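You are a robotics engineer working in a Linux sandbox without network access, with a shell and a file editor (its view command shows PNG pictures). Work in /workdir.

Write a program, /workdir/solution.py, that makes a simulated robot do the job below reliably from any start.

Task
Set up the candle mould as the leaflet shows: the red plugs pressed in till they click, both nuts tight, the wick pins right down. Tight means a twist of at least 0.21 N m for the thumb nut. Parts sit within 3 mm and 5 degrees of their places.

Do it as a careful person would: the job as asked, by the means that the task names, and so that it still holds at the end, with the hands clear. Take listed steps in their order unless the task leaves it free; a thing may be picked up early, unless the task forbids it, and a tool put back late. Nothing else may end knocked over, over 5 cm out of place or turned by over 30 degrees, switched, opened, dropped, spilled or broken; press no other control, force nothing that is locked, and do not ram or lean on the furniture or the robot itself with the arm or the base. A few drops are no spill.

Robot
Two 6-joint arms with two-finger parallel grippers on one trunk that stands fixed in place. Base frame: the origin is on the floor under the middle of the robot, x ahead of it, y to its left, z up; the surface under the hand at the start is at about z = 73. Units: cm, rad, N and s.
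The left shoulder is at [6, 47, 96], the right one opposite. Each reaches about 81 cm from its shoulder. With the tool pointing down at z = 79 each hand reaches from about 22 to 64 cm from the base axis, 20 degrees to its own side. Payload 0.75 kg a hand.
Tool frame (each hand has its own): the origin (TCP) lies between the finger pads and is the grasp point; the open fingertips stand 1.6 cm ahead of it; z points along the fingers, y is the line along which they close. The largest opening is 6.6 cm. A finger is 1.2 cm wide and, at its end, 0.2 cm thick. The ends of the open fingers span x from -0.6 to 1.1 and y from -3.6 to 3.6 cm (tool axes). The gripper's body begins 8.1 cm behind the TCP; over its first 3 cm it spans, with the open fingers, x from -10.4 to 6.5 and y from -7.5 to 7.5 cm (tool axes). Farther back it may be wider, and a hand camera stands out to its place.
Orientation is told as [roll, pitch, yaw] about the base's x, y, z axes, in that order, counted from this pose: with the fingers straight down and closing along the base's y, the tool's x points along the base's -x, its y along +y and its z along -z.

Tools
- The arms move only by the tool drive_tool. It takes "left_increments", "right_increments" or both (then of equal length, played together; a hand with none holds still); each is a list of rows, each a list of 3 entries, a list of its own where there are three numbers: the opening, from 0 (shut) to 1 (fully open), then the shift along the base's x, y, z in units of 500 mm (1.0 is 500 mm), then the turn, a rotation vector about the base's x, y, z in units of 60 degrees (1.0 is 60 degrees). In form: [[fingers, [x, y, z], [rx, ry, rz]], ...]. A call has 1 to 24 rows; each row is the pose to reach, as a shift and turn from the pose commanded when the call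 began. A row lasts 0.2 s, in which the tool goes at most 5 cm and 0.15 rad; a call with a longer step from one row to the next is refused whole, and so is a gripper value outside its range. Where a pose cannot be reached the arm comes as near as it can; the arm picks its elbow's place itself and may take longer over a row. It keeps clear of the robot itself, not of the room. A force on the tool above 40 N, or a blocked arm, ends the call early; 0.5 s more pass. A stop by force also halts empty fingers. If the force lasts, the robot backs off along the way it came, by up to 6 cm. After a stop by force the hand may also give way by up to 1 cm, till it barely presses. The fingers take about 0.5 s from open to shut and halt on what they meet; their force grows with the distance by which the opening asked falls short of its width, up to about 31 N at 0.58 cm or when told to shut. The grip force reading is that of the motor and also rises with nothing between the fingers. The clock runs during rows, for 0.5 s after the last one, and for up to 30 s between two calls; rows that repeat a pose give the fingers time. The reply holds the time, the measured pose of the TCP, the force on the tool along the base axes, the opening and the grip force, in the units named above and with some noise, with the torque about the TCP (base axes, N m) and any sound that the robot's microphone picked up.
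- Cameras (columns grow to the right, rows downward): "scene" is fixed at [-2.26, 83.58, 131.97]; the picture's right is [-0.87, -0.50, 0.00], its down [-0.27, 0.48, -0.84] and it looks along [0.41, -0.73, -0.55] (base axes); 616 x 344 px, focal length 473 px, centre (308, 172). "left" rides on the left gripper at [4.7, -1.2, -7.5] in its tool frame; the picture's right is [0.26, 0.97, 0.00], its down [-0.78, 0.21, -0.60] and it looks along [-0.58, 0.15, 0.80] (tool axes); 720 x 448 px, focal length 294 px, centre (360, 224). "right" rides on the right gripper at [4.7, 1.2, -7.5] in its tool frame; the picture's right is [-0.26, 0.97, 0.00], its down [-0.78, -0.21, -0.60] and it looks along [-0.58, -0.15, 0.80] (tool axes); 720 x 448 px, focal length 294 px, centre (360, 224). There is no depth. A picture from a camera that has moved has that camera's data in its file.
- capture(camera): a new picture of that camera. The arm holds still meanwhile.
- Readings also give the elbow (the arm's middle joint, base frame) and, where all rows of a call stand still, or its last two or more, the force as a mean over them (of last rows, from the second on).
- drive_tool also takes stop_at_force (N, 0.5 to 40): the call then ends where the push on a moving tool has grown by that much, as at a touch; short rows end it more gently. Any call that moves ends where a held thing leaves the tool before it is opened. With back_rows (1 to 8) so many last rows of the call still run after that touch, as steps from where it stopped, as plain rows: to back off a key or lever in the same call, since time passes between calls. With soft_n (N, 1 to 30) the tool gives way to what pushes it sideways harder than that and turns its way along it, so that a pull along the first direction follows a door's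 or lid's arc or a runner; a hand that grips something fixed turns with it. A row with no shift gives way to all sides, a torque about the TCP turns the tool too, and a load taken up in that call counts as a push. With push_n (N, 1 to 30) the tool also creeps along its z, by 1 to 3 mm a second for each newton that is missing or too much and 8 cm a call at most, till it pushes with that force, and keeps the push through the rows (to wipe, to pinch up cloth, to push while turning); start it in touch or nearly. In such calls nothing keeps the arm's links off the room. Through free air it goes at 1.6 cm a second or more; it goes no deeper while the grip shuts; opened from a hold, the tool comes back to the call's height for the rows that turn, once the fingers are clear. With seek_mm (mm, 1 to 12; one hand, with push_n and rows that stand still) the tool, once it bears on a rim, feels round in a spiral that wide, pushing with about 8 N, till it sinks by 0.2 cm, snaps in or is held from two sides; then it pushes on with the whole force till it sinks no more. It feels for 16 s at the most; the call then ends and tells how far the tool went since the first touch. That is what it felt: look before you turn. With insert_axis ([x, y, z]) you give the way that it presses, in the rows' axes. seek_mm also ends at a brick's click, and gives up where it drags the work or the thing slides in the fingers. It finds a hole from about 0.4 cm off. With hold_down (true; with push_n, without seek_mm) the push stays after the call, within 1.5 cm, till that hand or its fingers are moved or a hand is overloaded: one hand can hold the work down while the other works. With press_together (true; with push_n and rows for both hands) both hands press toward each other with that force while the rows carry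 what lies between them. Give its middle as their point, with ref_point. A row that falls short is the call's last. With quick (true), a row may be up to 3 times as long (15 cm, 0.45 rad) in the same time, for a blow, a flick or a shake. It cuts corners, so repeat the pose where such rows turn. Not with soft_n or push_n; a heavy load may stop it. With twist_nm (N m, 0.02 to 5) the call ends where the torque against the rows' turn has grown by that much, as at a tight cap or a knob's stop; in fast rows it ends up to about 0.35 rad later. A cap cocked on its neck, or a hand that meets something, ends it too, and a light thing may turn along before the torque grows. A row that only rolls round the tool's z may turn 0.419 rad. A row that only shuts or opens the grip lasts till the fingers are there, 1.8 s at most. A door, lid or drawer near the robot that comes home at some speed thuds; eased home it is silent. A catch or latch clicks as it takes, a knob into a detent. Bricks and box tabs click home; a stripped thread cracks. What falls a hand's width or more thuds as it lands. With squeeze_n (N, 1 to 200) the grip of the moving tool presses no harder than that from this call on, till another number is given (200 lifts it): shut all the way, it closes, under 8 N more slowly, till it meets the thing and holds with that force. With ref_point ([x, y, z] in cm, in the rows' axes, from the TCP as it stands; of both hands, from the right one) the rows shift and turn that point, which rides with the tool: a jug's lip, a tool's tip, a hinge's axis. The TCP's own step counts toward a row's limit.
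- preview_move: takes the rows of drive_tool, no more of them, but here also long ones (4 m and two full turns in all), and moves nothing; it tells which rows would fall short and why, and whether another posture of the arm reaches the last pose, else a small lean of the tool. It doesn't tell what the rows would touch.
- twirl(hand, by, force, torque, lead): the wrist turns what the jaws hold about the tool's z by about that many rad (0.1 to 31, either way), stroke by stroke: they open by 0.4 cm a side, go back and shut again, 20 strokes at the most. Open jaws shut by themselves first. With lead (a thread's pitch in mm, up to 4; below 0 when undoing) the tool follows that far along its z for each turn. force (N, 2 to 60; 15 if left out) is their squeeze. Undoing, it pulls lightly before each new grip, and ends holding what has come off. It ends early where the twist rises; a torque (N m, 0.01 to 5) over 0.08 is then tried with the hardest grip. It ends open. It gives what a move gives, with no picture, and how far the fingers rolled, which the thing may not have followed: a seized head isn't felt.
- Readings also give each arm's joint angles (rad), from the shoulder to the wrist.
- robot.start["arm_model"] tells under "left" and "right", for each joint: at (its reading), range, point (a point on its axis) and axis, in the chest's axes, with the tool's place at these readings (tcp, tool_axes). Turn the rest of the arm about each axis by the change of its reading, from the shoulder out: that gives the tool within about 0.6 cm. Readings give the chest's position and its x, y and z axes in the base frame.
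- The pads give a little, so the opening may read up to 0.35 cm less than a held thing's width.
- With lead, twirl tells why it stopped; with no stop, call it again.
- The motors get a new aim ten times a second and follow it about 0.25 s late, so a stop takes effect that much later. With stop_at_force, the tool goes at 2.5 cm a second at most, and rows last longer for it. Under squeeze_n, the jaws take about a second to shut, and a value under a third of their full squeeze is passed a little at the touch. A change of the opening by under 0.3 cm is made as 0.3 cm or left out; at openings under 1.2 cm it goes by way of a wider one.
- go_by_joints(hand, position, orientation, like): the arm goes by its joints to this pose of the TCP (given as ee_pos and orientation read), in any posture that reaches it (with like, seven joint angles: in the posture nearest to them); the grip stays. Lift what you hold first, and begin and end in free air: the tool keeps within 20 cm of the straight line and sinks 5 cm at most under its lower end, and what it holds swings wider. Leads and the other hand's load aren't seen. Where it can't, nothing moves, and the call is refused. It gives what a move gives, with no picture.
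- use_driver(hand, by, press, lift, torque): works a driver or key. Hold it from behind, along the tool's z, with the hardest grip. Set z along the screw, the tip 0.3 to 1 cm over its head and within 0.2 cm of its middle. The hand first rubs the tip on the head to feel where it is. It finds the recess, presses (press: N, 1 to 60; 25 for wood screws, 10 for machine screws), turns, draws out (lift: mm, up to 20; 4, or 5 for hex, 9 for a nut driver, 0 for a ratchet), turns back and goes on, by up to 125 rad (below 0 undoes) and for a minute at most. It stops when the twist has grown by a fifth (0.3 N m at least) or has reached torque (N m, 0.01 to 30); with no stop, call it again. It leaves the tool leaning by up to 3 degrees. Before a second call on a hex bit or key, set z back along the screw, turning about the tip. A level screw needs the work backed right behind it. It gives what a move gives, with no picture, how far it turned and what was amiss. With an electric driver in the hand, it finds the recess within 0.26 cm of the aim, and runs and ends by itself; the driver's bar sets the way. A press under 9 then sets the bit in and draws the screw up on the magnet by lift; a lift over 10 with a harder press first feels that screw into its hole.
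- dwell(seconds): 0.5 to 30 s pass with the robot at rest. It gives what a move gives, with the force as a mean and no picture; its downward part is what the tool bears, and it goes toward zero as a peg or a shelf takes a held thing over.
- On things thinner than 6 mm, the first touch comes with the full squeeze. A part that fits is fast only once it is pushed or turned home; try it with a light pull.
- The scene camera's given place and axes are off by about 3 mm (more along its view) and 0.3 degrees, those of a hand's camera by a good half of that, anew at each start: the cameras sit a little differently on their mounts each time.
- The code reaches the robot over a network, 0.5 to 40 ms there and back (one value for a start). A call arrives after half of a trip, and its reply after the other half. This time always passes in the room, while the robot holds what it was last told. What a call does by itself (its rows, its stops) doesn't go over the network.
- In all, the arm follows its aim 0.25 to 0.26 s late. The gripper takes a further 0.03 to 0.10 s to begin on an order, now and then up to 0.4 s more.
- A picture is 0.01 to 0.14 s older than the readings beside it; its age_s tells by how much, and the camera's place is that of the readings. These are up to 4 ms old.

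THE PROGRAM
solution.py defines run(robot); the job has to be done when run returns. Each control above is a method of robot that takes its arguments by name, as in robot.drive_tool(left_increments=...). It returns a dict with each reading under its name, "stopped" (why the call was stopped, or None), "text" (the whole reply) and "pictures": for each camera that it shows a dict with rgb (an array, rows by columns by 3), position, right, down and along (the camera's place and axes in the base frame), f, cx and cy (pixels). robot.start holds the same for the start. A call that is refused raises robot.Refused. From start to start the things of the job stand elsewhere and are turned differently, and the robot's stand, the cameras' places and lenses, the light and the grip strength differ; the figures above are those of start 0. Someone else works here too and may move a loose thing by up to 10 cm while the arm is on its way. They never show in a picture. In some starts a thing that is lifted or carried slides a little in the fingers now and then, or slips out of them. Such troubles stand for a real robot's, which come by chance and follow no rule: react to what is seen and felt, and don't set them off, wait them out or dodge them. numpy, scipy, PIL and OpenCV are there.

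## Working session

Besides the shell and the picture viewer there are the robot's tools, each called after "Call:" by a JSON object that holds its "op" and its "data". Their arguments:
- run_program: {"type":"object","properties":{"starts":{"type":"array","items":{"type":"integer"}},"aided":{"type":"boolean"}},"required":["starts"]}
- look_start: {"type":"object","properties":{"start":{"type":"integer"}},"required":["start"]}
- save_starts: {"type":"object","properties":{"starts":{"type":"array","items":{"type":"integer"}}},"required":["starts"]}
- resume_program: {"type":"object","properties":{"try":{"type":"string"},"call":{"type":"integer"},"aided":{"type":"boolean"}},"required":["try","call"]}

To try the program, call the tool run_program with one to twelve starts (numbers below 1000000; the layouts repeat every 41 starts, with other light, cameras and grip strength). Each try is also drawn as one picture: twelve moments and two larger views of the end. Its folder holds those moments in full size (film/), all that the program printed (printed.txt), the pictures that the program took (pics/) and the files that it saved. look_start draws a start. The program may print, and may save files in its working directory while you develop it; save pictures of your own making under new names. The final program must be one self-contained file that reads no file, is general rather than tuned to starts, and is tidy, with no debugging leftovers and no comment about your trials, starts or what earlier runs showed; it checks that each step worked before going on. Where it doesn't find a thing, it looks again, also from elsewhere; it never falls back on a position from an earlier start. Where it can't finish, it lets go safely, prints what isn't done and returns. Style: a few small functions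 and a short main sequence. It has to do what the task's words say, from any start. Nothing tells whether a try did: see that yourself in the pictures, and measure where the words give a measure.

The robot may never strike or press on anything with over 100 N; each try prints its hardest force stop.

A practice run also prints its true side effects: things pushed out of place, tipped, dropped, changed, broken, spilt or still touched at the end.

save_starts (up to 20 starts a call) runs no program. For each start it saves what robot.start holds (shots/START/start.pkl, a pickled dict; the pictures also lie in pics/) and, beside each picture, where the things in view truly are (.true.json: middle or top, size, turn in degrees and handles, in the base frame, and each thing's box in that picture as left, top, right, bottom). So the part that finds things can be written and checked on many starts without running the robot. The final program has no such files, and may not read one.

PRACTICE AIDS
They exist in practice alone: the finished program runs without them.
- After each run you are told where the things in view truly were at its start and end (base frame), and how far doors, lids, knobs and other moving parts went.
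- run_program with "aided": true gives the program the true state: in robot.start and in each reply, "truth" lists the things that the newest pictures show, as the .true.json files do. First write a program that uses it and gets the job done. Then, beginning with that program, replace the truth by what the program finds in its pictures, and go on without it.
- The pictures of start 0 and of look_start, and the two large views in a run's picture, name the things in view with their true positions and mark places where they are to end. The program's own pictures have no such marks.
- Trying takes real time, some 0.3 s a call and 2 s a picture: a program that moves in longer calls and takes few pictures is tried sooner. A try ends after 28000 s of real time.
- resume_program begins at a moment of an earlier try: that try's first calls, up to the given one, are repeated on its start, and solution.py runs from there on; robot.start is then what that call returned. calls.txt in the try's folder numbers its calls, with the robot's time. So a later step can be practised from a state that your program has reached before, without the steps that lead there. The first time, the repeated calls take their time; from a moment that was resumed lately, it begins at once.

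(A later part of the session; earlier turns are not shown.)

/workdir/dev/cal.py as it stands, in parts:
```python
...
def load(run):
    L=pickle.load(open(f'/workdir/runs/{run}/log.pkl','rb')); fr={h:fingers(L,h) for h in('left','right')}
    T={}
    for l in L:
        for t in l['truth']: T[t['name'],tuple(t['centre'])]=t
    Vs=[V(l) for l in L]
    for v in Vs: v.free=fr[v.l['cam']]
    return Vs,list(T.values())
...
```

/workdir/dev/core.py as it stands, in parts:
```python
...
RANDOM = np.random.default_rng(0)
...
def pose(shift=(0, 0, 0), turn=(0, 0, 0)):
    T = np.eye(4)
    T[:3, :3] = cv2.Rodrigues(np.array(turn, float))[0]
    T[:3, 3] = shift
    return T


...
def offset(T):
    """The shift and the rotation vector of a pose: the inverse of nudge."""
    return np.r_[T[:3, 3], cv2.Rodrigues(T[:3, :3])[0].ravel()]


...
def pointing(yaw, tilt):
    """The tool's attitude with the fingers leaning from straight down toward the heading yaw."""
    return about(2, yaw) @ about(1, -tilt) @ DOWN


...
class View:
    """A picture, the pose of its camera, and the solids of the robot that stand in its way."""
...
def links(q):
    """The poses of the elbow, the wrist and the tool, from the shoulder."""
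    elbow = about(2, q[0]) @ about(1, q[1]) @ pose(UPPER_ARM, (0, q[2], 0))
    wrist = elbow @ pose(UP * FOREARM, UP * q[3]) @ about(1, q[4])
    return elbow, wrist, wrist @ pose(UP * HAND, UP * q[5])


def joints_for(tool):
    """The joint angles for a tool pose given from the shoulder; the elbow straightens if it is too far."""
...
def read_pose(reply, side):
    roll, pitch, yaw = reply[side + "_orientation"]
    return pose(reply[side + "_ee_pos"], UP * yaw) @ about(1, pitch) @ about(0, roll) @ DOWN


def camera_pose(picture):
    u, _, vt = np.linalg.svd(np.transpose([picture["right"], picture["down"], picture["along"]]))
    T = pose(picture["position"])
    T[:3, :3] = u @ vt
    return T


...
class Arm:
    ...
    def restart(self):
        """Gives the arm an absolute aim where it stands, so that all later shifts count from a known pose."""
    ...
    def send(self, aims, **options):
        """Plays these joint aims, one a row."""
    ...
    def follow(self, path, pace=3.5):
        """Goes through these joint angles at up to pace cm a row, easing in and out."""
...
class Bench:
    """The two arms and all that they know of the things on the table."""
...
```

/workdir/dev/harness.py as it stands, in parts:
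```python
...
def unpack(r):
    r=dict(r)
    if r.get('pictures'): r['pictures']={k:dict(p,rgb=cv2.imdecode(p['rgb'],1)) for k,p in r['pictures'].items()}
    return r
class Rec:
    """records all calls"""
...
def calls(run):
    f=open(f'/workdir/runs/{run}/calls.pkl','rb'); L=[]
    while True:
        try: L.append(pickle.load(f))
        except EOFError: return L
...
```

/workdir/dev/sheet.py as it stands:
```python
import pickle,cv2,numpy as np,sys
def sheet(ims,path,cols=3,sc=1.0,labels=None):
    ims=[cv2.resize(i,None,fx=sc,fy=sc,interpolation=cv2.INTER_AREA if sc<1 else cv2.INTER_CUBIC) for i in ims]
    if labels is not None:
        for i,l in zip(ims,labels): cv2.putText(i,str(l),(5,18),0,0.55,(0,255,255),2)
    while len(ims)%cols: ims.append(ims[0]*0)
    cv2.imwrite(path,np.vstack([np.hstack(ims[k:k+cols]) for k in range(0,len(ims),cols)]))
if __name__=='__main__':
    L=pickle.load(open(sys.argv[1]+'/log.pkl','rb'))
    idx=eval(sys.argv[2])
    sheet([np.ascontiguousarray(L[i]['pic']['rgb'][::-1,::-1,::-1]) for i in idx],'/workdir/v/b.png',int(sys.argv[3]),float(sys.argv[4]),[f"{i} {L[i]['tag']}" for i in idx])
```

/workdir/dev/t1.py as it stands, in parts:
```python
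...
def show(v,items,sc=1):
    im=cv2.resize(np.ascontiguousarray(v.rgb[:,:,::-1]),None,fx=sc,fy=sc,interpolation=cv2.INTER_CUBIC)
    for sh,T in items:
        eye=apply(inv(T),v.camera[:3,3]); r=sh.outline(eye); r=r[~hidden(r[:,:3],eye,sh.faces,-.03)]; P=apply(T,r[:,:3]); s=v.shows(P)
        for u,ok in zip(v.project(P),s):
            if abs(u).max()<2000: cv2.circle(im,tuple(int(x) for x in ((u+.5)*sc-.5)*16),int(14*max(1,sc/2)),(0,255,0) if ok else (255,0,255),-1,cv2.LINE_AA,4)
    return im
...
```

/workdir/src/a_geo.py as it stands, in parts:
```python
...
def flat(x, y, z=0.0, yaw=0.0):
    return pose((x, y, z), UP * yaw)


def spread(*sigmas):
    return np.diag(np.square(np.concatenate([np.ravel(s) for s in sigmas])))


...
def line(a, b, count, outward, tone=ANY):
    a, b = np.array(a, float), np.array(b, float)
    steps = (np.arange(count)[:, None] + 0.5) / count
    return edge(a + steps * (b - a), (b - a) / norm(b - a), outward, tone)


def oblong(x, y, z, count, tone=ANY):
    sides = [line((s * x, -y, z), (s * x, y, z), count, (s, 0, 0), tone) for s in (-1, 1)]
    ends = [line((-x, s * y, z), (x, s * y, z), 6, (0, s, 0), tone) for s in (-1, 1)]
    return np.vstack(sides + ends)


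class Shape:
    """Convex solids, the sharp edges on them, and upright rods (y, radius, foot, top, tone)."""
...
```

```bash
cd /workdir/dev; cat > fr.py <<'E'
from core import *
import pickle,sys
np.set_printoptions(precision=1,suppress=True,linewidth=200)
for run in sys.argv[1:]:
    L=pickle.load(open(f'../runs/{run}/fric.pkl','rb'))
    for side in('left','right'):
        l=[x for x in L if x[0]==side][1:]
        q0=np.array([x[1] for x in l]); aim=np.array([x[2] for x in l]); q=np.array([x[3] for x in l]); e=(aim-q)*1000; d=(q-q0)*1000; way=np.array([x[4] for x in l])
        out=[]
        for j in range(6):
            big=abs(d[:,j])>45; sm=(abs(d[:,j])>2)&~big
            r=np.array([np.hypot(*links(a)[1][:2,3]) for a in q])-45
            A=np.stack([np.ones(len(q)),way[:,j]*big,way[:,j]*sm,r/10],1); m=big|sm
            c=np.linalg.lstsq(A[m],e[m,j],rcond=None)[0]; res=e[:,j]-A@c
            out.append('%s %.1f/%.1f'%(c,res[big].std(),res[sm].std()))
        print(run,side,' '.join(out))
E
python3 fr.py 009_start5 009_start12 009_start18 009_start37; python3 - <<'E'
import pickle,numpy as np
np.set_printoptions(precision=0,suppress=True,linewidth=200)
L=pickle.load(open('/workdir/runs/009_start5/fric.pkl','rb'))
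for x in [x for x in L if x[0]=='left'][:32]: print('moved',((x[3]-x[1])*1000).astype(int),'\te',np.rint((x[2]-x[3])*1000).astype(int),x[4].astype(int),x[5])
E
```

```text
009_start5 left [ 0.4  6.2  5.7 -0.1] 1.9/1.6 [-18.3  11.1   9.8  -4.1] 3.0/3.5 [-10.2   7.3   4.2  -0.2] 2.9/2.8 [-0.2  2.4  2.2  0.6] 3.9/4.4 [-1.3  1.7  1.3  0.3] 3.4/3.2 [ 0.1  7.2  2.9 -0.7] 3.6/4.2
009_start5 right [-0.1  4.9  4.2 -0.1] 1.8/1.7 [-19.2  12.    9.8  -6.7] 3.1/2.5 [-8.7  9.   7.1  1.1] 3.3/2.0 [ 0.2  2.4  1.9 -0.1] 2.7/3.0 [-1.5  3.6  0.9 -0.1] 2.9/2.3 [0.1 5.7 4.  0.1] 2.8/2.9
009_start12 left [0.3 3.3 3.6 0.6] 1.9/1.8 [-19.2  10.6  10.6  -5.2] 4.2/2.1 [-8.6  6.8  7.  -0.7] 8.3/1.8 [-0.2  4.2  1.3 -0. ] 3.9/3.3 [-2.2  3.   1.2 -0. ] 6.5/2.9 [-1.   7.5  3.7  1.7] 2.7/2.4
009_start12 right [-0.3  5.4  5.4  0.2] 1.8/1.6 [-19.5  11.7  11.3  -7.1] 2.7/2.2 [-9.   6.3  7.  -0.2] 4.0/3.6 [ 0.3  2.6  1.  -1. ] 2.8/3.7 [-1.6  3.   1.1  0.1] 4.2/3.2 [-0.8  6.   4.5  1.3] 3.7/3.5
009_start18 left [0.2 4.6 6.  0.7] 1.8/1.3 [-18.9  10.8  10.8  -4.4] 3.2/2.1 [-9.8  6.6  7.1 -0.8] 3.6/2.7 [-0.8  1.6  1.4 -0.1] 2.5/3.2 [-1.4  3.1  1.7 -0.1] 4.0/4.0 [1.6 5.1 4.  1.2] 3.7/4.4
009_start18 right [0.  3.9 4.5 0.1] 1.4/1.2 [-18.9  11.4  11.4  -6.2] 4.1/2.3 [-9.3  6.   7.1 -1. ] 6.8/3.4 [-0.3  2.8  2.  -1.1] 2.4/3.9 [-1.2  2.8  1.   0.6] 4.7/2.2 [-0.1  5.9  4.6  1. ] 2.1/2.5
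009_start37 left [ 0.4  6.2  4.8 -0.6] 2.5/2.4 [-16.7   9.4   8.9  -4.1] 5.6/3.1 [-12.    6.3   5.6  -2. ] 7.1/3.5 [-0.6  3.9  2.1  0.2] 3.7/3.9 [0.5 3.3 1.9 1.7] 6.4/3.3 [ 0.7  6.4  4.8 -0.8] 4.6/7.1
009_start37 right [0.  4.9 5.2 0.3] 2.5/2.4 [-19.6  12.3  11.2  -6.3] 3.6/3.5 [-9.1  6.9  6.6  0.8] 5.9/4.9 [-0.3  3.9  3.  -0.1] 2.9/3.2 [-0.7  3.8  1.  -1.5] 4.7/3.7 [1.  5.7 4.5 0.6] 3.9/4.0
moved [ 714 -628  573    0   24  912] 	e [  5 -15  -1   0  -1   5] [ 1 -1  1  0  1  1] [2.2, -1.0, 0.7]
moved [ -978   591  -410   416  -441 -1071] 	e [ -4  -6 -18   1  -1  -4] [-1  1 -1  1 -1 -1] [-1.0, 2.9, 0.5]
moved [ 321  254 -330 -321   73  931] 	e [  6  -9 -16  -4  -1  12] [ 1  1 -1 -1  1  1] [-1.9, 2.2, -1.1]
moved [ 325  -80  243 -400 -176 1107] 	e [  5 -31  -2  -4  -3   6] [ 1 -1  1 -1 -1  1] [2.4, -1.3, -1.3]
moved [ -11  358 -759  216  617  241] 	e [ -6 -11 -14   1  -4  10] [-1  1 -1  1  1  1] [-3.3, 2.4, -0.8]
moved [ -76 -135  291   62 -338 -825] 	e [ -7 -36  -5   1  -3  -7] [-1 -1  1  1 -1 -1] [3.6, -3.7, 0.0]
moved [ -487  -131   261   369  -123 -1281] 	e [ -3 -34   0   3  -7  -8] [-1 -1  1  1 -1 -1] [2.1, -3.3, 0.2]
moved [ 117  428 -762 -383  699  173] 	e [  6  -7 -23  -4   5   8] [ 1  1 -1 -1  1  1] [-2.9, 3.6, -1.8]
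moved [ 320 -693 1003   56 -290  353] 	e [  9 -26  -2  -1  -2   7] [ 1 -1  1  1 -1  1] [2.0, -2.1, 0.4]
moved [ 153  272 -407  141   11 1542] 	e [  7 -10 -13  -1  -3   5] [ 1  1 -1  1  1  1] [-1.5, 1.3, -0.8]
moved [  -63  -291   454   -65  -287 -1465] 	e [ -5 -26  -6   1   1  -7] [-1 -1  1 -1 -1 -1] [1.9, -0.4, -0.4]
moved [ 107  173 -175   29 -167  100] 	e [  7  -7 -18  -2  -2   5] [ 1  1 -1  1 -1  1] [-2.6, 1.1, -1.3]
moved [ 270 -747  593 -126  422  195] 	e [  5 -15  -4   0   2   4] [ 1 -1  1 -1  1  1] [1.8, -0.5, 0.3]
moved [ -426   391   106   486 -1013  -705] 	e [-9 -4 -6  4  2 -8] [-1  1  1  1 -1 -1] [0.8, 0.2, 0.2]
moved [-23 -21  19 -16 -18  17] 	e [ -6 -22  -5  -6   1   2] [-1 -1  1 -1 -1  1] [1.9, -1.4, 0.3]
moved [  7  15 -14  24  23 -30] 	e [  7  -4 -16   2  -3  -1] [ 1  1 -1  1  1 -1] [-1.5, 0.5, -0.1]
moved [ 15  13  -1 -13   8  12] 	e [  3  -6 -15   9   0  -6] [ 1  1 -1 -1  1  1] [-1.4, 1.4, -0.2]
moved [ -3  -5 -11  -6  -6   0] 	e [ -9 -24 -13  13  -8 -11] [-1 -1 -1  1 -1 -1] [0.0, -0.2, -1.2]
moved [-415  376 -617 -285  631  -70] 	e [ -4  -8 -17  -4   1  -4] [-1  1 -1 -1  1 -1] [-0.6, 2.4, -0.8]
moved [-19  21 -23 -20 -19 -21] 	e [ -5  -9 -14  -3  -5  -2] [-1  1 -1 -1 -1 -1] [-2.2, 2.3, -0.3]
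moved [ 10 -14  30  23  10  26] 	e [  5 -29  -6   5   4   5] [ 1 -1  1  1  1  1] [2.3, -3.0, -0.3]
moved [  0   0  -5 -13  19  -9] 	e [  4 -29 -12   1  -4  -6] [ 1 -1 -1 -1  1 -1] [-0.6, 1.5, -0.6]
moved [  1  -2  -2  12 -22   4] 	e [  6 -30 -19   3   3   1] [ 1 -1 -1  1 -1  1] [0.2, -1.8, -1.3]
moved [ 504 -213  398 -442 -554 1337] 	e [  8 -30   4 -13 -12  16] [ 1 -1  1 -1 -1  1] [2.3, -1.4, -0.1]
moved [-11 -24  28  12  14 -10] 	e [ -7 -26  -4   0   0  -1] [-1 -1  1  1  1 -1] [2.9, -1.1, -0.5]
moved [  8  13 -26 -16 -13  27] 	e [  5  -6 -16  -3  -7   5] [ 1  1 -1 -1 -1  1] [-2.3, 0.8, 0.2]
moved [  1   9  15 -16 -17   8] 	e [ 3 -3 -8  2 -1 -3] [ 1  1  1 -1 -1  1] [-0.4, -0.3, 0.7]
moved [ 7  0 -5 12 16 -3] 	e [  5 -25 -17   4  -3 -11] [ 1 -1 -1  1  1 -1] [0.0, -0.4, -0.7]
moved [-138 -291  309   96   20 -116] 	e [ -3 -18  -4  -8  -1   2] [-1 -1  1  1  1 -1] [1.9, -0.8, -0.7]
moved [ 17 -20  19  12 -22 -10] 	e [  5 -17  -3  -1  -4  -8] [ 1 -1  1  1 -1 -1] [1.0, -1.6, 0.6]
moved [-23  20 -24 -16  26  17] 	e [ -3  -4 -16  -4   1   9] [-1  1 -1 -1  1  1] [-1.1, 1.6, 0.3]
moved [  5  12  -2  -6  -1 -15] 	e [  9  -4 -14 -10  -4   5] [ 1  1 -1 -1 -1 -1] [-2.3, 0.8, -0.1]
```

```bash
cd /workdir/dev; cat > t3.py <<'E'
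from core import *
from harness import *
L=calls('009_start5'); SG={'left':np.array([-1,1,1,-1,1,-1]),'right':np.ones(6)}
M={'left':pose((6,47,96)),'right':pose((6,-47,96))}
D=[];C=[];last=None; idle=[]
for n,k,r in L:
    if 'left_ee_pos' in r:
        last=r
        for h in SG:
            q=joints_for(inv(M[h])@read_pose(r,h)); j=np.array(r[h+'_joint angles'])[[0,1,3,4,5,6]]*SG[h]; D.append(np.r_[q-j,offset(inv(read_pose(r,h))@M[h]@links(j)[2])])
        idle.append(r['right_joint angles']+r['right_ee_pos']+r['right_orientation'])
    if n=='capture' and k['camera']=='left':
        h='left'; j=np.array(last[h+'_joint angles'])[[0,1,3,4,5,6]]*SG[h]; cam=camera_pose(r['pictures'][h])
        C.append([offset(inv(read_pose(last,h))@cam),offset(inv(M[h]@links(j)[2])@cam)])
np.set_printoptions(precision=4)
D=np.array(D); print(D.mean(0),'\n',D.std(0)); print(np.array(C).std(0)); print(np.array(idle)[5:20])
print(L[20][2]['text'])
E
python3 t3.py
```

```text
[ 0.0001 -0.0002  0.0001 -0.0001 -0.0006  0.0002  0.0073 -0.0017  0.0035 -0.0001  0.0007 -0.0001] 
 [0.0008 0.0009 0.001  0.001  0.0011 0.0016 0.0261 0.0257 0.0305 0.0008 0.0013 0.0015]
[[0.0311 0.0187 0.019  0.0009 0.0008 0.0005]
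 [0.0397 0.0254 0.0479 0.0013 0.0011 0.001 ]]
[[  0.173  -0.426   0.      2.047  -0.003   1.511  -0.026  28.85  -43.1   104.3    -0.003  -0.009   0.199]
 [  0.173  -0.426   0.      2.047  -0.003   1.511  -0.026  28.82  -43.09  104.26   -0.003  -0.009   0.199]
 [  0.171  -0.426   0.      2.049  -0.003   1.511  -0.026  28.8   -43.1   104.25   -0.003  -0.009   0.197]
 [  0.171  -0.428   0.      2.049  -0.003   1.511  -0.028  28.79  -43.11  104.24   -0.004  -0.007   0.197]
 [  0.171  -0.428   0.      2.051  -0.003   1.511  -0.028  28.77  -43.12  104.23   -0.004  -0.007   0.197]
 [  0.171  -0.428   0.      2.051  -0.003   1.511  -0.028  28.77  -43.15  104.23   -0.004  -0.007   0.197]
 [  0.171  -0.428   0.      2.051  -0.003   1.511  -0.028  28.76  -43.16  104.23   -0.004  -0.007   0.197]
 [  0.169  -0.428   0.      2.051  -0.003   1.511  -0.028  28.75  -43.17  104.23   -0.004  -0.007   0.197]
 [  0.169  -0.429   0.      2.051  -0.003   1.511  -0.028  28.75  -43.17  104.23   -0.004  -0.007   0.197]
 [  0.169  -0.429   0.      2.051  -0.003   1.511  -0.028  28.74  -43.18  104.23   -0.004  -0.007   0.197]
 [  0.169  -0.429   0.      2.053  -0.003   1.511  -0.028  28.74  -43.18  104.23   -0.004  -0.007   0.197]
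 [  0.169  -0.429   0.      2.053  -0.003   1.511  -0.028  28.73  -43.18  104.23   -0.004  -0.007   0.197]
 [  1.15    0.169   0.      1.637  -0.41    1.068   1.044  30.99   -8.12   99.74    0.     -0.466   0.259]
 [  0.803   0.401   0.      1.326  -0.051   1.164   0.141  42.65  -10.42   97.27   -0.016  -0.255   0.677]
 [  0.478   0.342   0.      1.541   0.349   1.004  -0.967  47.36  -19.08   94.64    0.005  -0.405   1.291]]
taken
```

```bash
cd /workdir/dev; cat > fr2.py <<'E'
from core import *
import pickle,sys
np.set_printoptions(precision=2,suppress=True,linewidth=200)
ALL=[]
for run in sys.argv[1:]:
    L=pickle.load(open(f'../runs/{run}/fric.pkl','rb'))
    for side in('left','right'):
        l=[x for x in L if x[0]==side][1:]
        q0=np.array([x[1] for x in l]); aim=np.array([x[2] for x in l]); q=np.array([x[3] for x in l]); e=(aim-q); d=(q-q0); way=np.array([x[4] for x in l])
        res=np.zeros_like(e); r=np.array([np.hypot(*links(a)[1][:2,3]) for a in q])-45
        for j in range(6):
            A=np.stack([np.ones(len(q)),way[:,j],r/10],1); c=np.linalg.lstsq(A,e[:,j],rcond=None)[0]; res[:,j]=e[:,j]-A@c
        def cart(res): return np.array([np.r_[(links(a+x)[2]-links(a)[2])[:3,3]*10,offset(links(a+x)[2]@inv(links(a)[2]))[3:]*1000] for a,x in zip(q,res)])
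        sm=abs(d).max(1)<.05; ok=~sm&(abs(d).min(1)>.03)
        sh=np.stack([np.random.permutation(res[:,j]) for j in range(6)],1)
        print(run,side,'small',cart(res)[sm].std(0),'big',cart(res)[ok].std(0),'shuffled',cart(sh).std(0)); ALL.append(res[sm|ok])
print(np.corrcoef(np.vstack(ALL).T)); print(np.vstack(ALL).std(0)*1000)
E
python3 fr2.py 009_start5 009_start12 009_start18 009_start37
```

```text
009_start5 left small [0.4  0.64 1.6  2.75 3.86 3.05] big [0.56 0.62 1.18 3.16 3.72 2.45] shuffled [1.21 1.04 1.81 5.13 4.77 5.1 ]
009_start5 right small [0.7  0.57 1.34 3.04 3.8  2.04] big [0.54 0.48 1.09 2.21 3.75 1.67] shuffled [1.09 0.84 1.62 3.48 4.51 3.48]
009_start12 left small [0.8  0.92 1.15 3.48 4.01 2.23] big [0.59 0.91 1.62 3.05 4.22 2.33] shuffled [1.78 1.14 2.93 4.98 7.41 3.91]
009_start12 right small [0.78 0.59 1.28 2.57 4.16 2.69] big [0.42 0.81 1.05 1.98 4.48 2.  ] shuffled [1.2  0.99 1.66 4.32 5.22 3.93]
009_start18 left small [0.52 0.39 1.1  2.71 3.2  2.71] big [0.66 0.52 1.13 2.73 3.9  2.06] shuffled [1.19 0.9  1.69 4.06 5.19 4.99]
009_start18 right small [0.52 0.79 1.66 3.77 4.12 2.44] big [0.62 0.72 1.37 2.83 3.41 2.44] shuffled [1.38 1.14 2.75 5.07 6.28 3.14]
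009_start37 left small [0.72 0.84 1.18 2.43 3.64 3.55] big [1.03 0.83 1.52 3.33 4.5  2.59] shuffled [1.56 1.26 2.57 5.86 5.87 6.21]
009_start37 right small [0.91 0.59 1.71 3.5  3.96 2.43] big [0.61 0.78 1.09 2.21 2.63 2.9 ] shuffled [1.65 1.59 2.82 6.18 6.51 4.53]
[[ 1.   -0.1   0.1  -0.48 -0.07  0.58]
 [-0.1   1.   -0.61  0.12  0.51 -0.03]
 [ 0.1  -0.61  1.   -0.15 -0.72  0.08]
 [-0.48  0.12 -0.15  1.    0.13 -0.67]
 [-0.07  0.51 -0.72  0.13  1.   -0.13]
 [ 0.58 -0.03  0.08 -0.67 -0.13  1.  ]]
[1.84 3.6  4.39 3.55 4.05 3.98]
```

```bash
cd /workdir; cat > solution.py <<'E'
import sys; sys.path.insert(0,'/workdir/dev')
from core import *
from harness import *
def run(robot):
    r=Rec(robot); b=Bench(r); a=b.arms[0]; a.restart()
    q=joints_for(inv(a.mount)@pose((42,15,98))@pointing(-.6,.45)); a.follow([q]); A=a.aim.copy()
    def rep(t): print(t,np.rint((a.q-q)*1000).astype(int),'cart',np.round((links(a.q)[2]-links(q)[2])[:3,3]*10,1),np.round(offset(links(a.q)[2]@inv(links(q)[2]))[3:]*1000))
    rep('go')
    for i in range(3): a.send([A]); rep('hold')
    for j in (5,4,1):
        for i in list(range(1,11))+list(range(8,-12,-2)): a.send([A+np.eye(6)[j]*.002*i]); rep('j%d %3d'%(j,2*i))
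    u=np.array([1,-1,-1,1,1,1])*.035
    for i in range(6): a.send([A+u,A+u*.5,A+u*.2,A,A]); rep('same')
    for i in range(6): w=u*RANDOM.uniform(.7,1.6,6); a.send([A+w,A+w*.5,A+w*.2,A,A]); rep('rand')
    A=q+a.sag; u=np.array([.6,1,-1.3,.8,.8,.8])*.02
    for i in range(5): a.send([A+u*x*(-1)**j for j,x in enumerate(np.linspace(1,0,8)) for _ in (0,1)]); rep('dith')
E
```

```text
(no output)
```

Call:
{"op": "run_program", "data": {"starts": [5], "aided": true}}

```text
start 5: the program ran to its end; ended at 88 s after 82 calls; force stops 0; side effects: none; picture: runs/010_start5/film.png
truly, at the start (base frame, cm): pouring pan middle [34.1, 0.0, 73.7], turned -91.0 degrees; wick bar middle [40.2, 0.0, 73.6], turned -90.0 degrees; mould tube middle [39.6, -29.7, 77.2], turned 164.0 degrees; wick pin middle [58.2, -19.5, 80.0], turned -90.0 degrees; mould tube middle [43.1, -23.3, 77.2], turned -105.0 degrees; wick pin middle [58.2, -22.9, 80.0], turned -90.0 degrees; mould tube middle [44.7, -3.2, 77.2], turned -14.0 degrees; wick pin middle [58.2, -26.3, 80.0], turned -90.0 degrees; mould tube middle [56.2, -9.1, 77.2], turned -79.0 degrees; wick pin middle [58.2, -29.7, 80.0], turned -90.0 degrees; rubber plug middle [32.7, 28.5, 74.2], turned -3.0 degrees; rubber plug middle [32.4, 19.3, 74.2], turned -73.0 degrees; rubber plug middle [43.5, 27.4, 74.2], turned 127.0 degrees; rubber plug middle [42.7, 19.0, 74.2], turned 178.0 degrees; thumb nut middle [56.4, 24.4, 73.7], turned 29.0 degrees; thumb nut middle [56.7, 3.3, 73.7], turned -117.0 degrees
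truly, at the end (base frame, cm): pouring pan middle [34.1, 0.0, 73.7], turned -91.0 degrees; wick bar middle [40.2, 0.0, 73.6], turned -90.0 degrees; mould tube middle [39.6, -29.7, 77.2], turned 164.0 degrees; wick pin middle [58.2, -19.5, 80.0], turned -90.0 degrees; mould tube middle [43.1, -23.3, 77.2], turned -105.0 degrees; wick pin middle [58.2, -22.9, 80.0], turned -90.0 degrees; mould tube middle [44.7, -3.2, 77.2], turned -14.0 degrees; wick pin middle [58.2, -26.3, 80.0], turned -90.0 degrees; mould tube middle [56.2, -9.1, 77.2], turned -79.0 degrees; wick pin middle [58.2, -29.7, 80.0], turned -90.0 degrees; rubber plug middle [32.7, 28.5, 74.2], turned -3.0 degrees; rubber plug middle [32.4, 19.3, 74.2], turned -73.0 degrees; rubber plug middle [43.5, 27.4, 74.2], turned 127.0 degrees; rubber plug middle [42.7, 19.0, 74.2], turned 178.0 degrees; thumb nut middle [56.4, 24.4, 73.7], turned 29.0 degrees; thumb nut middle [56.7, 3.3, 73.7], turned -117.0 degrees
  7   1 -11   4] cart [ 0.4  0.3 -0.1] [-2. -7. -4.]
j4 -20 [  2  -4   7   0 -21   7] cart [ 1.9 -0.8  1.1] [-10. -15.  -6.]
j1   2 [ 2 -4  8 -3 -8 10] cart [-0.1  1.  -0.1] [-2. -4. -7.]
j1   4 [ 3 -4  8 -3 -8 10] cart [-0.1  1.1 -0.2] [-2. -4. -7.]
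j1   6 [ 3 -4  8 -3 -8 11] cart [-0.   1.1 -0.2] [-2. -4. -7.]
j1   8 [ 2 -4  8 -1 -3  9] cart [-0.8  1.8 -1. ] [ 3.  0. -6.]
j1  10 [ 2 -4  8 -2 -3  9] cart [-0.8  1.9 -1. ] [ 3.  0. -6.]
j1  12 [ 2 -4  9 -2 -7  9] cart [-0.3  1.4 -0.7] [ 0. -3. -6.]
j1  14 [ 3 -2  8 -4  1 12] cart [-1.1  2.4 -2. ] [ 6.  4. -7.]
j1  16 [ 3 -2  8 -4  1 13] cart [-1.   2.4 -2. ] [ 6.  4. -7.]
j1  18 [ 3 -3 10 -2 -4 10] cart [-0.6  2.1 -2. ] [ 4.  1. -6.]
j1  20 [ 3 -2 10 -1 -9  9] cart [-0.   1.6 -1.9] [ 2. -2. -6.]
j1  16 [ 3 -2 10 -1 -5 10] cart [-0.4  2.1 -2.4] [ 5.  0. -6.]
j1  12 [ 3 -1  8 -1  2  9] cart [-1.1  2.8 -3. ] [ 9.  6. -5.]
j1   8 [ 3 -1 10 -2 -4 10] cart [-0.7  2.2 -2.9] [ 5.  3. -6.]
j1   4 [ 3 -1 10 -2 -4 10] cart [-0.8  2.2 -2.8] [ 5.  3. -6.]
j1   0 [ 3 -1 10 -3 -1 11] cart [-1.1  2.5 -3. ] [ 7.  5. -6.]
j1  -4 [ 3 -2 10 -1 -6 10] cart [-0.5  2.  -2.5] [ 5.  0. -6.]
j1  -8 [ 3 -6 10 -2 -2 11] cart [-1.   2.7 -0.9] [ 5.  0. -6.]
j1 -12 [ 3 -6  9 -2  0 11] cart [-1.   2.7 -0.5] [ 5.  0. -6.]
j1 -16 [  3 -15   8  -6  -3  13] cart [-1.1  1.8  4.3] [-7. -6. -7.]
j1 -20 [  4 -18  11  -9  -5  16] cart [-1.4  2.1  5.1] [-9. -7. -8.]
same [ 10 -21  10   4  -4   8] cart [1.8 5.8 6.6] [ -5. -15.   2.]
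same [ 10 -22   8   5  -4   7] cart [2.2 5.3 8.3] [ -6. -19.   2.]
same [  8 -22   4   7   1   8] cart [2.1 5.  9.1] [ -4. -19.  -1.]
same [  8 -20   4   8  -1   3] cart [2.3 4.6 8.2] [ -5. -18.   3.]
same [ 11 -23   8   3  -6  14] cart [2.6 5.4 8.6] [ -7. -21.  -3.]
same [ 10 -21   8   4  -4   9] cart [2.4 5.4 7.8] [ -6. -18.   1.]
rand [  9 -21   5   9  -1   4] cart [2.4 5.2 8.3] [ -4. -19.   2.]
rand [ 12 -21   6  -2  -4  11] cart [2.6 5.2 8. ] [-10. -15.   3.]
rand [  9 -19   5   8  -3   4] cart [2.7 4.9 7.8] [ -5. -18.   3.]
rand [ 11 -18   3   3  -2  15] cart [3.2 4.8 8. ] [ -5. -18.  -3.]
rand [ 12 -21   5   4   0  11] cart [2.8 5.9 8.1] [ -4. -17.   1.]
rand [ 13 -24   7  -3  -5  15] cart [2.5 5.3 9.1] [-12. -17.  -0.]
dith [ 4  0  2 -1 -3  5] cart [ 1.1  1.4 -0.9] [ 1. -1. -1.]
dith [ 3  5  5 -3 -3  0] cart [ 0.2  1.4 -4.3] [3. 8. 4.]
dith [ 4  2 10 -1 -4  5] cart [-0.3  2.8 -4.7] [ 7.  6. -1.]
dith [ 3  0  5 -3  2  0] cart [-0.5  2.  -1.8] [2. 7. 4.]
dith [ 3  3  6 -6 -2  6] cart [-0.3  1.3 -3.3] [ 2.  7. -1.]
```

```bash
cat /workdir/runs/010_start5/printed.txt | head -45
```

```text
go [-4  4 -2  2  7  0] cart [-1.2 -0.6 -1.7] [ 8.  5. -3.]
hold [-3  4 -2  2  6  0] cart [-1.2 -0.5 -1.7] [ 8.  5. -3.]
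hold [-3  4 -2  2  6  0] cart [-1.2 -0.4 -1.7] [ 8.  5. -3.]
hold [-3  4 -1  2  6  0] cart [-1.2 -0.3 -1.7] [ 8.  5. -3.]
j5   2 [-3  3 -1  2  6  0] cart [-1.2 -0.2 -1.6] [ 8.  5. -3.]
j5   4 [-3  3 -1  2  6  1] cart [-1.2 -0.1 -1.6] [ 8.  5. -3.]
j5   6 [-2  3 -2  6  6  3] cart [-0.3  0.5 -1.5] [11.  1. -5.]
j5   8 [-1  3 -1  6  6  3] cart [-0.3  0.6 -1.5] [11.  1. -5.]
j5  10 [-1  3 -1  6  6  3] cart [-0.3  0.7 -1.5] [11.  1. -5.]
j5  12 [-1  3 -1  7  4  6] cart [ 0.1  0.6 -1.3] [12. -2. -9.]
j5  14 [-1  3 -1  7  4  6] cart [ 0.   0.7 -1.3] [12. -2. -9.]
j5  16 [-1  2  1  8  1  6] cart [ 0.   0.7 -1.3] [11. -4. -9.]
j5  18 [-1  1  1  8  1  6] cart [ 0.   0.8 -1.2] [11. -4. -9.]
j5  20 [-1  2  1  8  3 10] cart [-0.2  1.  -1.5] [ 13.  -3. -12.]
j5  16 [-1  2  1  8  3 10] cart [-0.2  1.  -1.4] [ 13.  -3. -12.]
j5  12 [-1  1  1  8  4  9] cart [-0.3  1.  -1.3] [ 13.  -3. -12.]
j5   8 [-2  0  3  2 -2  9] cart [-0.7 -0.1 -1.2] [  6.  -3. -11.]
j5   4 [-1  0  4  1 -1 10] cart [-0.8  0.3 -1.4] [  7.  -1. -11.]
j5   0 [-1  0  4  1  0 11] cart [-0.8  0.4 -1.3] [  7.  -1. -11.]
j5  -4 [ 0  0  5  1 -2 11] cart [-0.8  0.7 -1.6] [  7.  -1. -11.]
j5  -8 [-1  0  5  3 -3 -1] cart [-0.4  0.6 -1.3] [ 3. -1. -1.]
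j5 -12 [ 0 -1  5  3 -3 -1] cart [-0.4  0.7 -1.3] [ 3. -1. -1.]
j5 -16 [ 0 -1  5  3 -3 -1] cart [-0.4  0.7 -1.3] [ 3. -1. -1.]
j5 -20 [ 0 -1  5 -2 -3 -6] cart [-0.9  0.3 -1.3] [-3.  4.  6.]
j4   2 [ 0 -1  4  0  6  6] cart [-1.4  1.6 -1.6] [ 9.  5. -5.]
j4   4 [-1 -1  5  7  0  2] cart [-0.6  1.3 -1.3] [ 8. -2. -5.]
j4   6 [-1 -1  5  7  0  2] cart [-0.6  1.3 -1.3] [ 8. -2. -5.]
j4   8 [-1 -2  8  7 -2  2] cart [-0.9  1.6 -1.8] [ 8. -2. -5.]
j4  10 [ 1 -3  9 -2  4  7] cart [-2.2  2.2 -2.3] [ 8.  7. -5.]
j4  12 [ 1 -3  9 -3  4  9] cart [-2.2  2.2 -2.2] [ 8.  7. -6.]
j4  14 [ 1 -3  9 -3  4  9] cart [-2.2  2.3 -2.2] [ 8.  7. -6.]
j4  16 [ 0 -2  7  6 15  2] cart [-2.7  3.9 -2.9] [19. 10. -2.]
j4  18 [ 0 -3  9  6 12  3] cart [-2.6  3.9 -2.8] [18.  8. -3.]
j4  20 [ 0 -3  9  6 13  3] cart [-2.6  4.  -2.7] [18.  8. -3.]
j4  16 [ 0 -3  9  6 13  3] cart [-2.6  4.  -2.7] [18.  8. -3.]
j4  12 [ 1 -3  8 -3  7  8] cart [-2.2  2.5 -2.2] [ 9.  8. -5.]
j4   8 [ 2 -3  8 -3  7  9] cart [-2.2  2.6 -2.1] [ 9.  8. -5.]
j4   4 [ 2 -3  7 -3  7  9] cart [-2.1  2.6 -2. ] [ 9.  8. -5.]
j4   0 [ 1 -4  9 -1 -4  7] cart [-1.   1.5 -1. ] [ 2. -0. -5.]
j4  -4 [ 2 -4  8 -2 -4  8] cart [-0.9  1.5 -0.9] [ 2. -0. -5.]
j4  -8 [ 2 -4  8 -2 -3  8] cart [-0.9  1.6 -0.8] [ 2. -0. -5.]
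j4 -12 [  2  -4   8  -2 -14   8] cart [ 0.4  0.2 -0.1] [-5. -7. -6.]
j4 -16 [  1  -3   7   1 -11   4] cart [ 0.4  0.3 -0.1] [-2. -7. -4.]
j4 -20 [  2  -4   7   0 -21   7] cart [ 1.9 -0.8  1.1] [-10. -15.  -6.]
j1   2 [ 2 -4  8 -3 -8 10] cart [-0.1  1.  -0.1] [-2. -4. -7.]
```

```bash
cd /workdir/dev; cat > ds.py <<'E'
from core import *
from harness import *
from sheet import sheet
from t1 import show
import json,glob,re,os,time
def base_of(s):
    T={}
    for f in glob.glob(f'/workdir/shots/{s%41}/pics/*.true.json'):
        for t in json.load(open(f))['things']: T[t['name'],tuple(t['centre'])]=t
    pins=sorted([t['centre'] for t in T.values() if t['name']=='wick pin'],key=lambda c:-c[1])
    return np.array([pins[0][0]-8,pins[0][1]+19.5,73])
def load(run):
    L=calls(run); C=pickle.load(open(f'/workdir/runs/{run}/cams.pkl','rb')); B=base_of(int(run.split('start')[1]))
    caps=[unpack(r) for n,k,r in L if n=='capture']; T={}
    for r in caps:
        for t in r.get('truth') or []:
            if 'centre' in t: T.setdefault((t['name'],tuple(np.round(np.array(t['centre'])/2))),t)
    V=[View(list(r['pictures'].values())[0],*c) for r,c in zip(caps,C)]
    return V,[(t['name'],np.array(t['centre'])-B,t.get('yaw'),t.get('size')) for t in T.values()]
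E
cat > t4.py <<'E'
from ds import *
V,T=load('009_start37')
for t in T:
    if t[0] not in('rubber plug','mould tube','wick pin','thumb nut'): print(t)
sheet([np.ascontiguousarray(v.rgb[::-1,::-1,::-1]) for v in V],'../v/b.png',5,.45,range(len(V)))
E
python3 t4.py
```

```text
('pouring pan', array([-18.2,  -1.7,   0.7]), -99.0, [27.0, 5.2, 1.4])
('wick bar', array([-9.2, -2.4,  0.6]), -98.0, [27.0, 2.0, 1.2])
```

View /workdir/v/b.png

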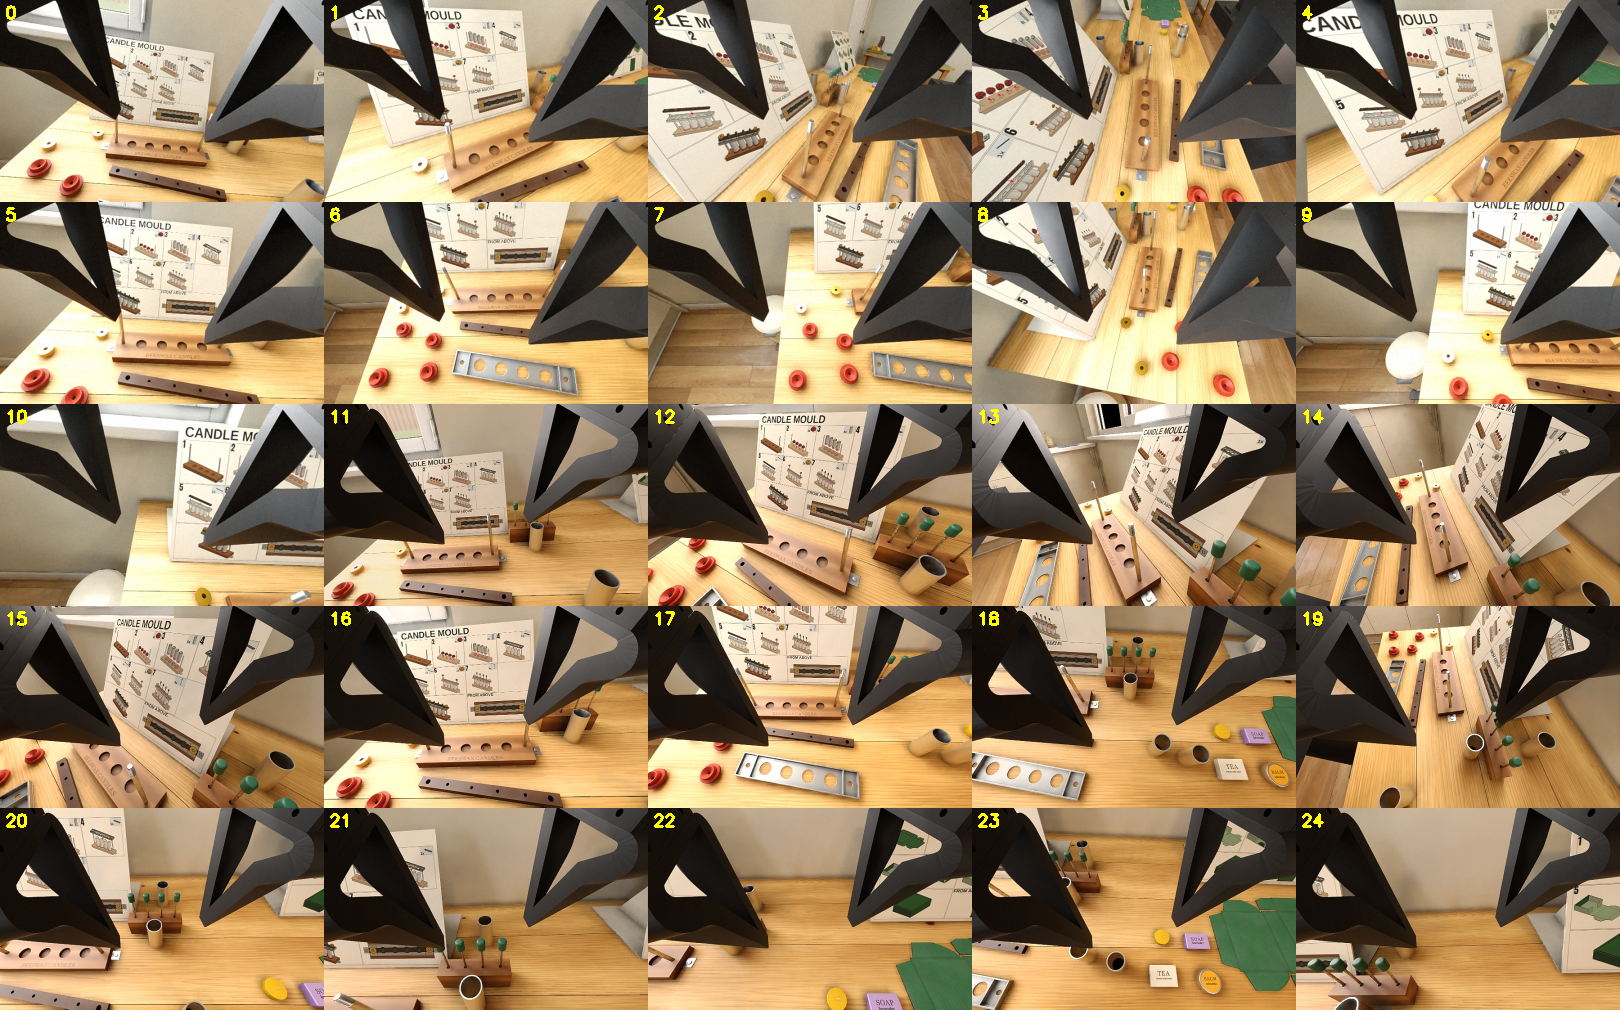

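```bash
cd /workdir/dev; cat > t5.py <<'E'
from ds import *
def leaf(w,d,h,z0=0.3):
    c=[(0,-w,z0),(0,w,z0),(d,w,h),(d,-w,h)]; up=np.array([d,0,h])/np.hypot(d,h)
    return Shape([np.vstack([c,box((19,),(-w,w),(0,))])],[line(c[0],c[1],24,-up),line(c[3],c[2],24,up),line(c[1],c[2],24,(0,1,0)),line(c[0],c[3],24,(0,-1,0))])
BLOCK=Shape([box((-1.68,1.68),(-6.9,6.9),(0,5.5))],[oblong(1.68,6.9,5.5,12),oblong(1.68,6.9,0,12,DARK)])
ims=[]
for run in('009_start37','009_start5','009_start12','009_start18'):
    V,T=load(run); W=V[::2]; t=time.time(); LEAF=leaf(21,13.5,26.5)
    F=[fit(W,LEAF,flat(12,y),spread([1.5,2.5,.3],[.5*DEG,2*DEG,2*DEG])) for y in range(-15,16,5)]
    print(run,time.time()-t,[(round(f.match,2),f.pose[:2,3].round(1).tolist()) for f in F])
    f=max(F,key=lambda f:f.match)
    for w,d,h in((21,13.5,26.5),(21,13.3,26.1),(20.8,13.5,26.5),(21.2,13.5,26.5),(21,13.7,26.9)):
        g=fit(V,leaf(w,d,h),f.pose,spread([.5,.5,.3],[.5*DEG,2*DEG,2*DEG])); print('  ',w,d,h,round(g.match,2),offset(g.pose)[:3],offset(g.pose)[3:]/DEG)
    k=fit(V,BLOCK,flat(8,-24.55),spread([.5,.5,.1],[.1*DEG,.1*DEG,2*DEG])); print('   block',k.match,offset(k.pose))
    ims+=[show(V[i],[(LEAF,f.pose),(BLOCK,k.pose)])[::-1,::-1] for i in(1,15)]
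sheet(ims[:6],'../v/b.png',2,1)
E
python3 t5.py
```

```text
009_start37 1.4218764305114746 [(np.float64(0.58), [10.5, -17.4]), (np.float64(0.63), [10.6, -7.9]), (np.float64(0.61), [10.6, -7.8]), (np.float64(0.84), [10.7, 3.4]), (np.float64(0.85), [10.7, 3.4]), (np.float64(0.85), [10.7, 3.4]), (np.float64(0.6), [10.9, 18.4])]
   21 13.5 26.5 0.83 [10.72  3.43  0.29] [-0.04  2.78 -0.58]
   21 13.3 26.1 0.83 [10.71  3.43  0.33] [ 0.03  2.75 -0.57]
   20.8 13.5 26.5 0.72 [10.68  3.24  0.36] [ 0.19  2.63 -0.4 ]
   21.2 13.5 26.5 0.8 [10.76  3.58  0.24] [-0.21  2.89 -0.77]
   21 13.7 26.9 0.91 [10.7   3.43  0.36] [ 0.02  2.77 -0.56]
   block 0.8070433733293623 [  7.98 -24.52   0.06   0.     0.    -0.  ]
009_start5 1.1291377544403076 [(np.float64(0.58), [12.1, -11.1]), (np.float64(0.57), [12.0, -11.1]), (np.float64(0.84), [12.0, -0.0]), (np.float64(0.84), [12.0, -0.0]), (np.float64(0.84), [12.0, -0.0]), (np.float64(0.56), [11.9, 15.0]), (np.float64(0.6), [11.8, 15.7])]
   21 13.5 26.5 0.82 [11.98 -0.02  0.28] [-0.08  2.79  0.5 ]
   21 13.3 26.1 0.81 [11.98 -0.01  0.3 ] [-0.04  2.73  0.51]
   20.8 13.5 26.5 0.66 [11.98 -0.24  0.34] [0.26 0.85 0.7 ]
   21.2 13.5 26.5 0.72 [12.02  0.14  0.24] [-0.2   2.87  0.34]
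   21 13.7 26.9 0.9 [11.97 -0.01  0.34] [0.01 2.71 0.54]
   block 0.8239369700413912 [  8.   -24.49   0.03   0.     0.     0.  ]
009_start12 0.9004168510437012 [(np.float64(0.59), [13.7, -14.7]), (np.float64(0.82), [13.6, -3.6]), (np.float64(0.82), [13.6, -3.6]), (np.float64(0.81), [13.6, -3.6]), (np.float64(0.62), [13.5, 11.5]), (np.float64(0.61), [13.5, 12.1]), (np.float64(0.7), [13.3, 17.3])]
   21 13.5 26.5 0.81 [13.59 -3.59  0.27] [0.01 2.77 0.38]
   21 13.3 26.1 0.82 [13.59 -3.58  0.29] [0.07 2.7  0.41]
   20.8 13.5 26.5 0.68 [13.47 -3.79  0.5 ] [0.46 1.83 1.08]
   21.2 13.5 26.5 0.72 [13.65 -3.41  0.21] [-0.17  2.9   0.12]
   21 13.7 26.9 0.93 [13.58 -3.59  0.32] [0.07 2.67 0.41]
   block 0.7683457542231444 [  7.98 -24.49   0.06  -0.     0.     0.  ]
009_start18 0.9181699752807617 [(np.float64(0.58), [12.9, -18.4]), (np.float64(0.6), [12.5, -8.4]), (np.float64(0.58), [12.4, -5.6]), (np.float64(0.87), [12.0, 2.7]), (np.float64(0.87), [12.0, 2.7]), (np.float64(0.86), [12.0, 2.7]), (np.float64(0.63), [11.1, 18.5])]
   21 13.5 26.5 0.86 [11.96  2.69  0.26] [-0.15  2.76  2.76]
   21 13.3 26.1 0.85 [11.95  2.69  0.3 ] [-0.08  2.74  2.79]
   20.8 13.5 26.5 0.7 [11.9   2.5   0.35] [0.13 2.61 3.07]
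   21.2 13.5 26.5 0.8 [11.99  2.87  0.23] [-0.25  2.89  2.58]
   21 13.7 26.9 0.94 [11.94  2.7   0.34] [-0.02  2.74  2.81]
   block 0.8544914456225793 [  8.01 -24.5    0.03   0.     0.     0.  ]
```

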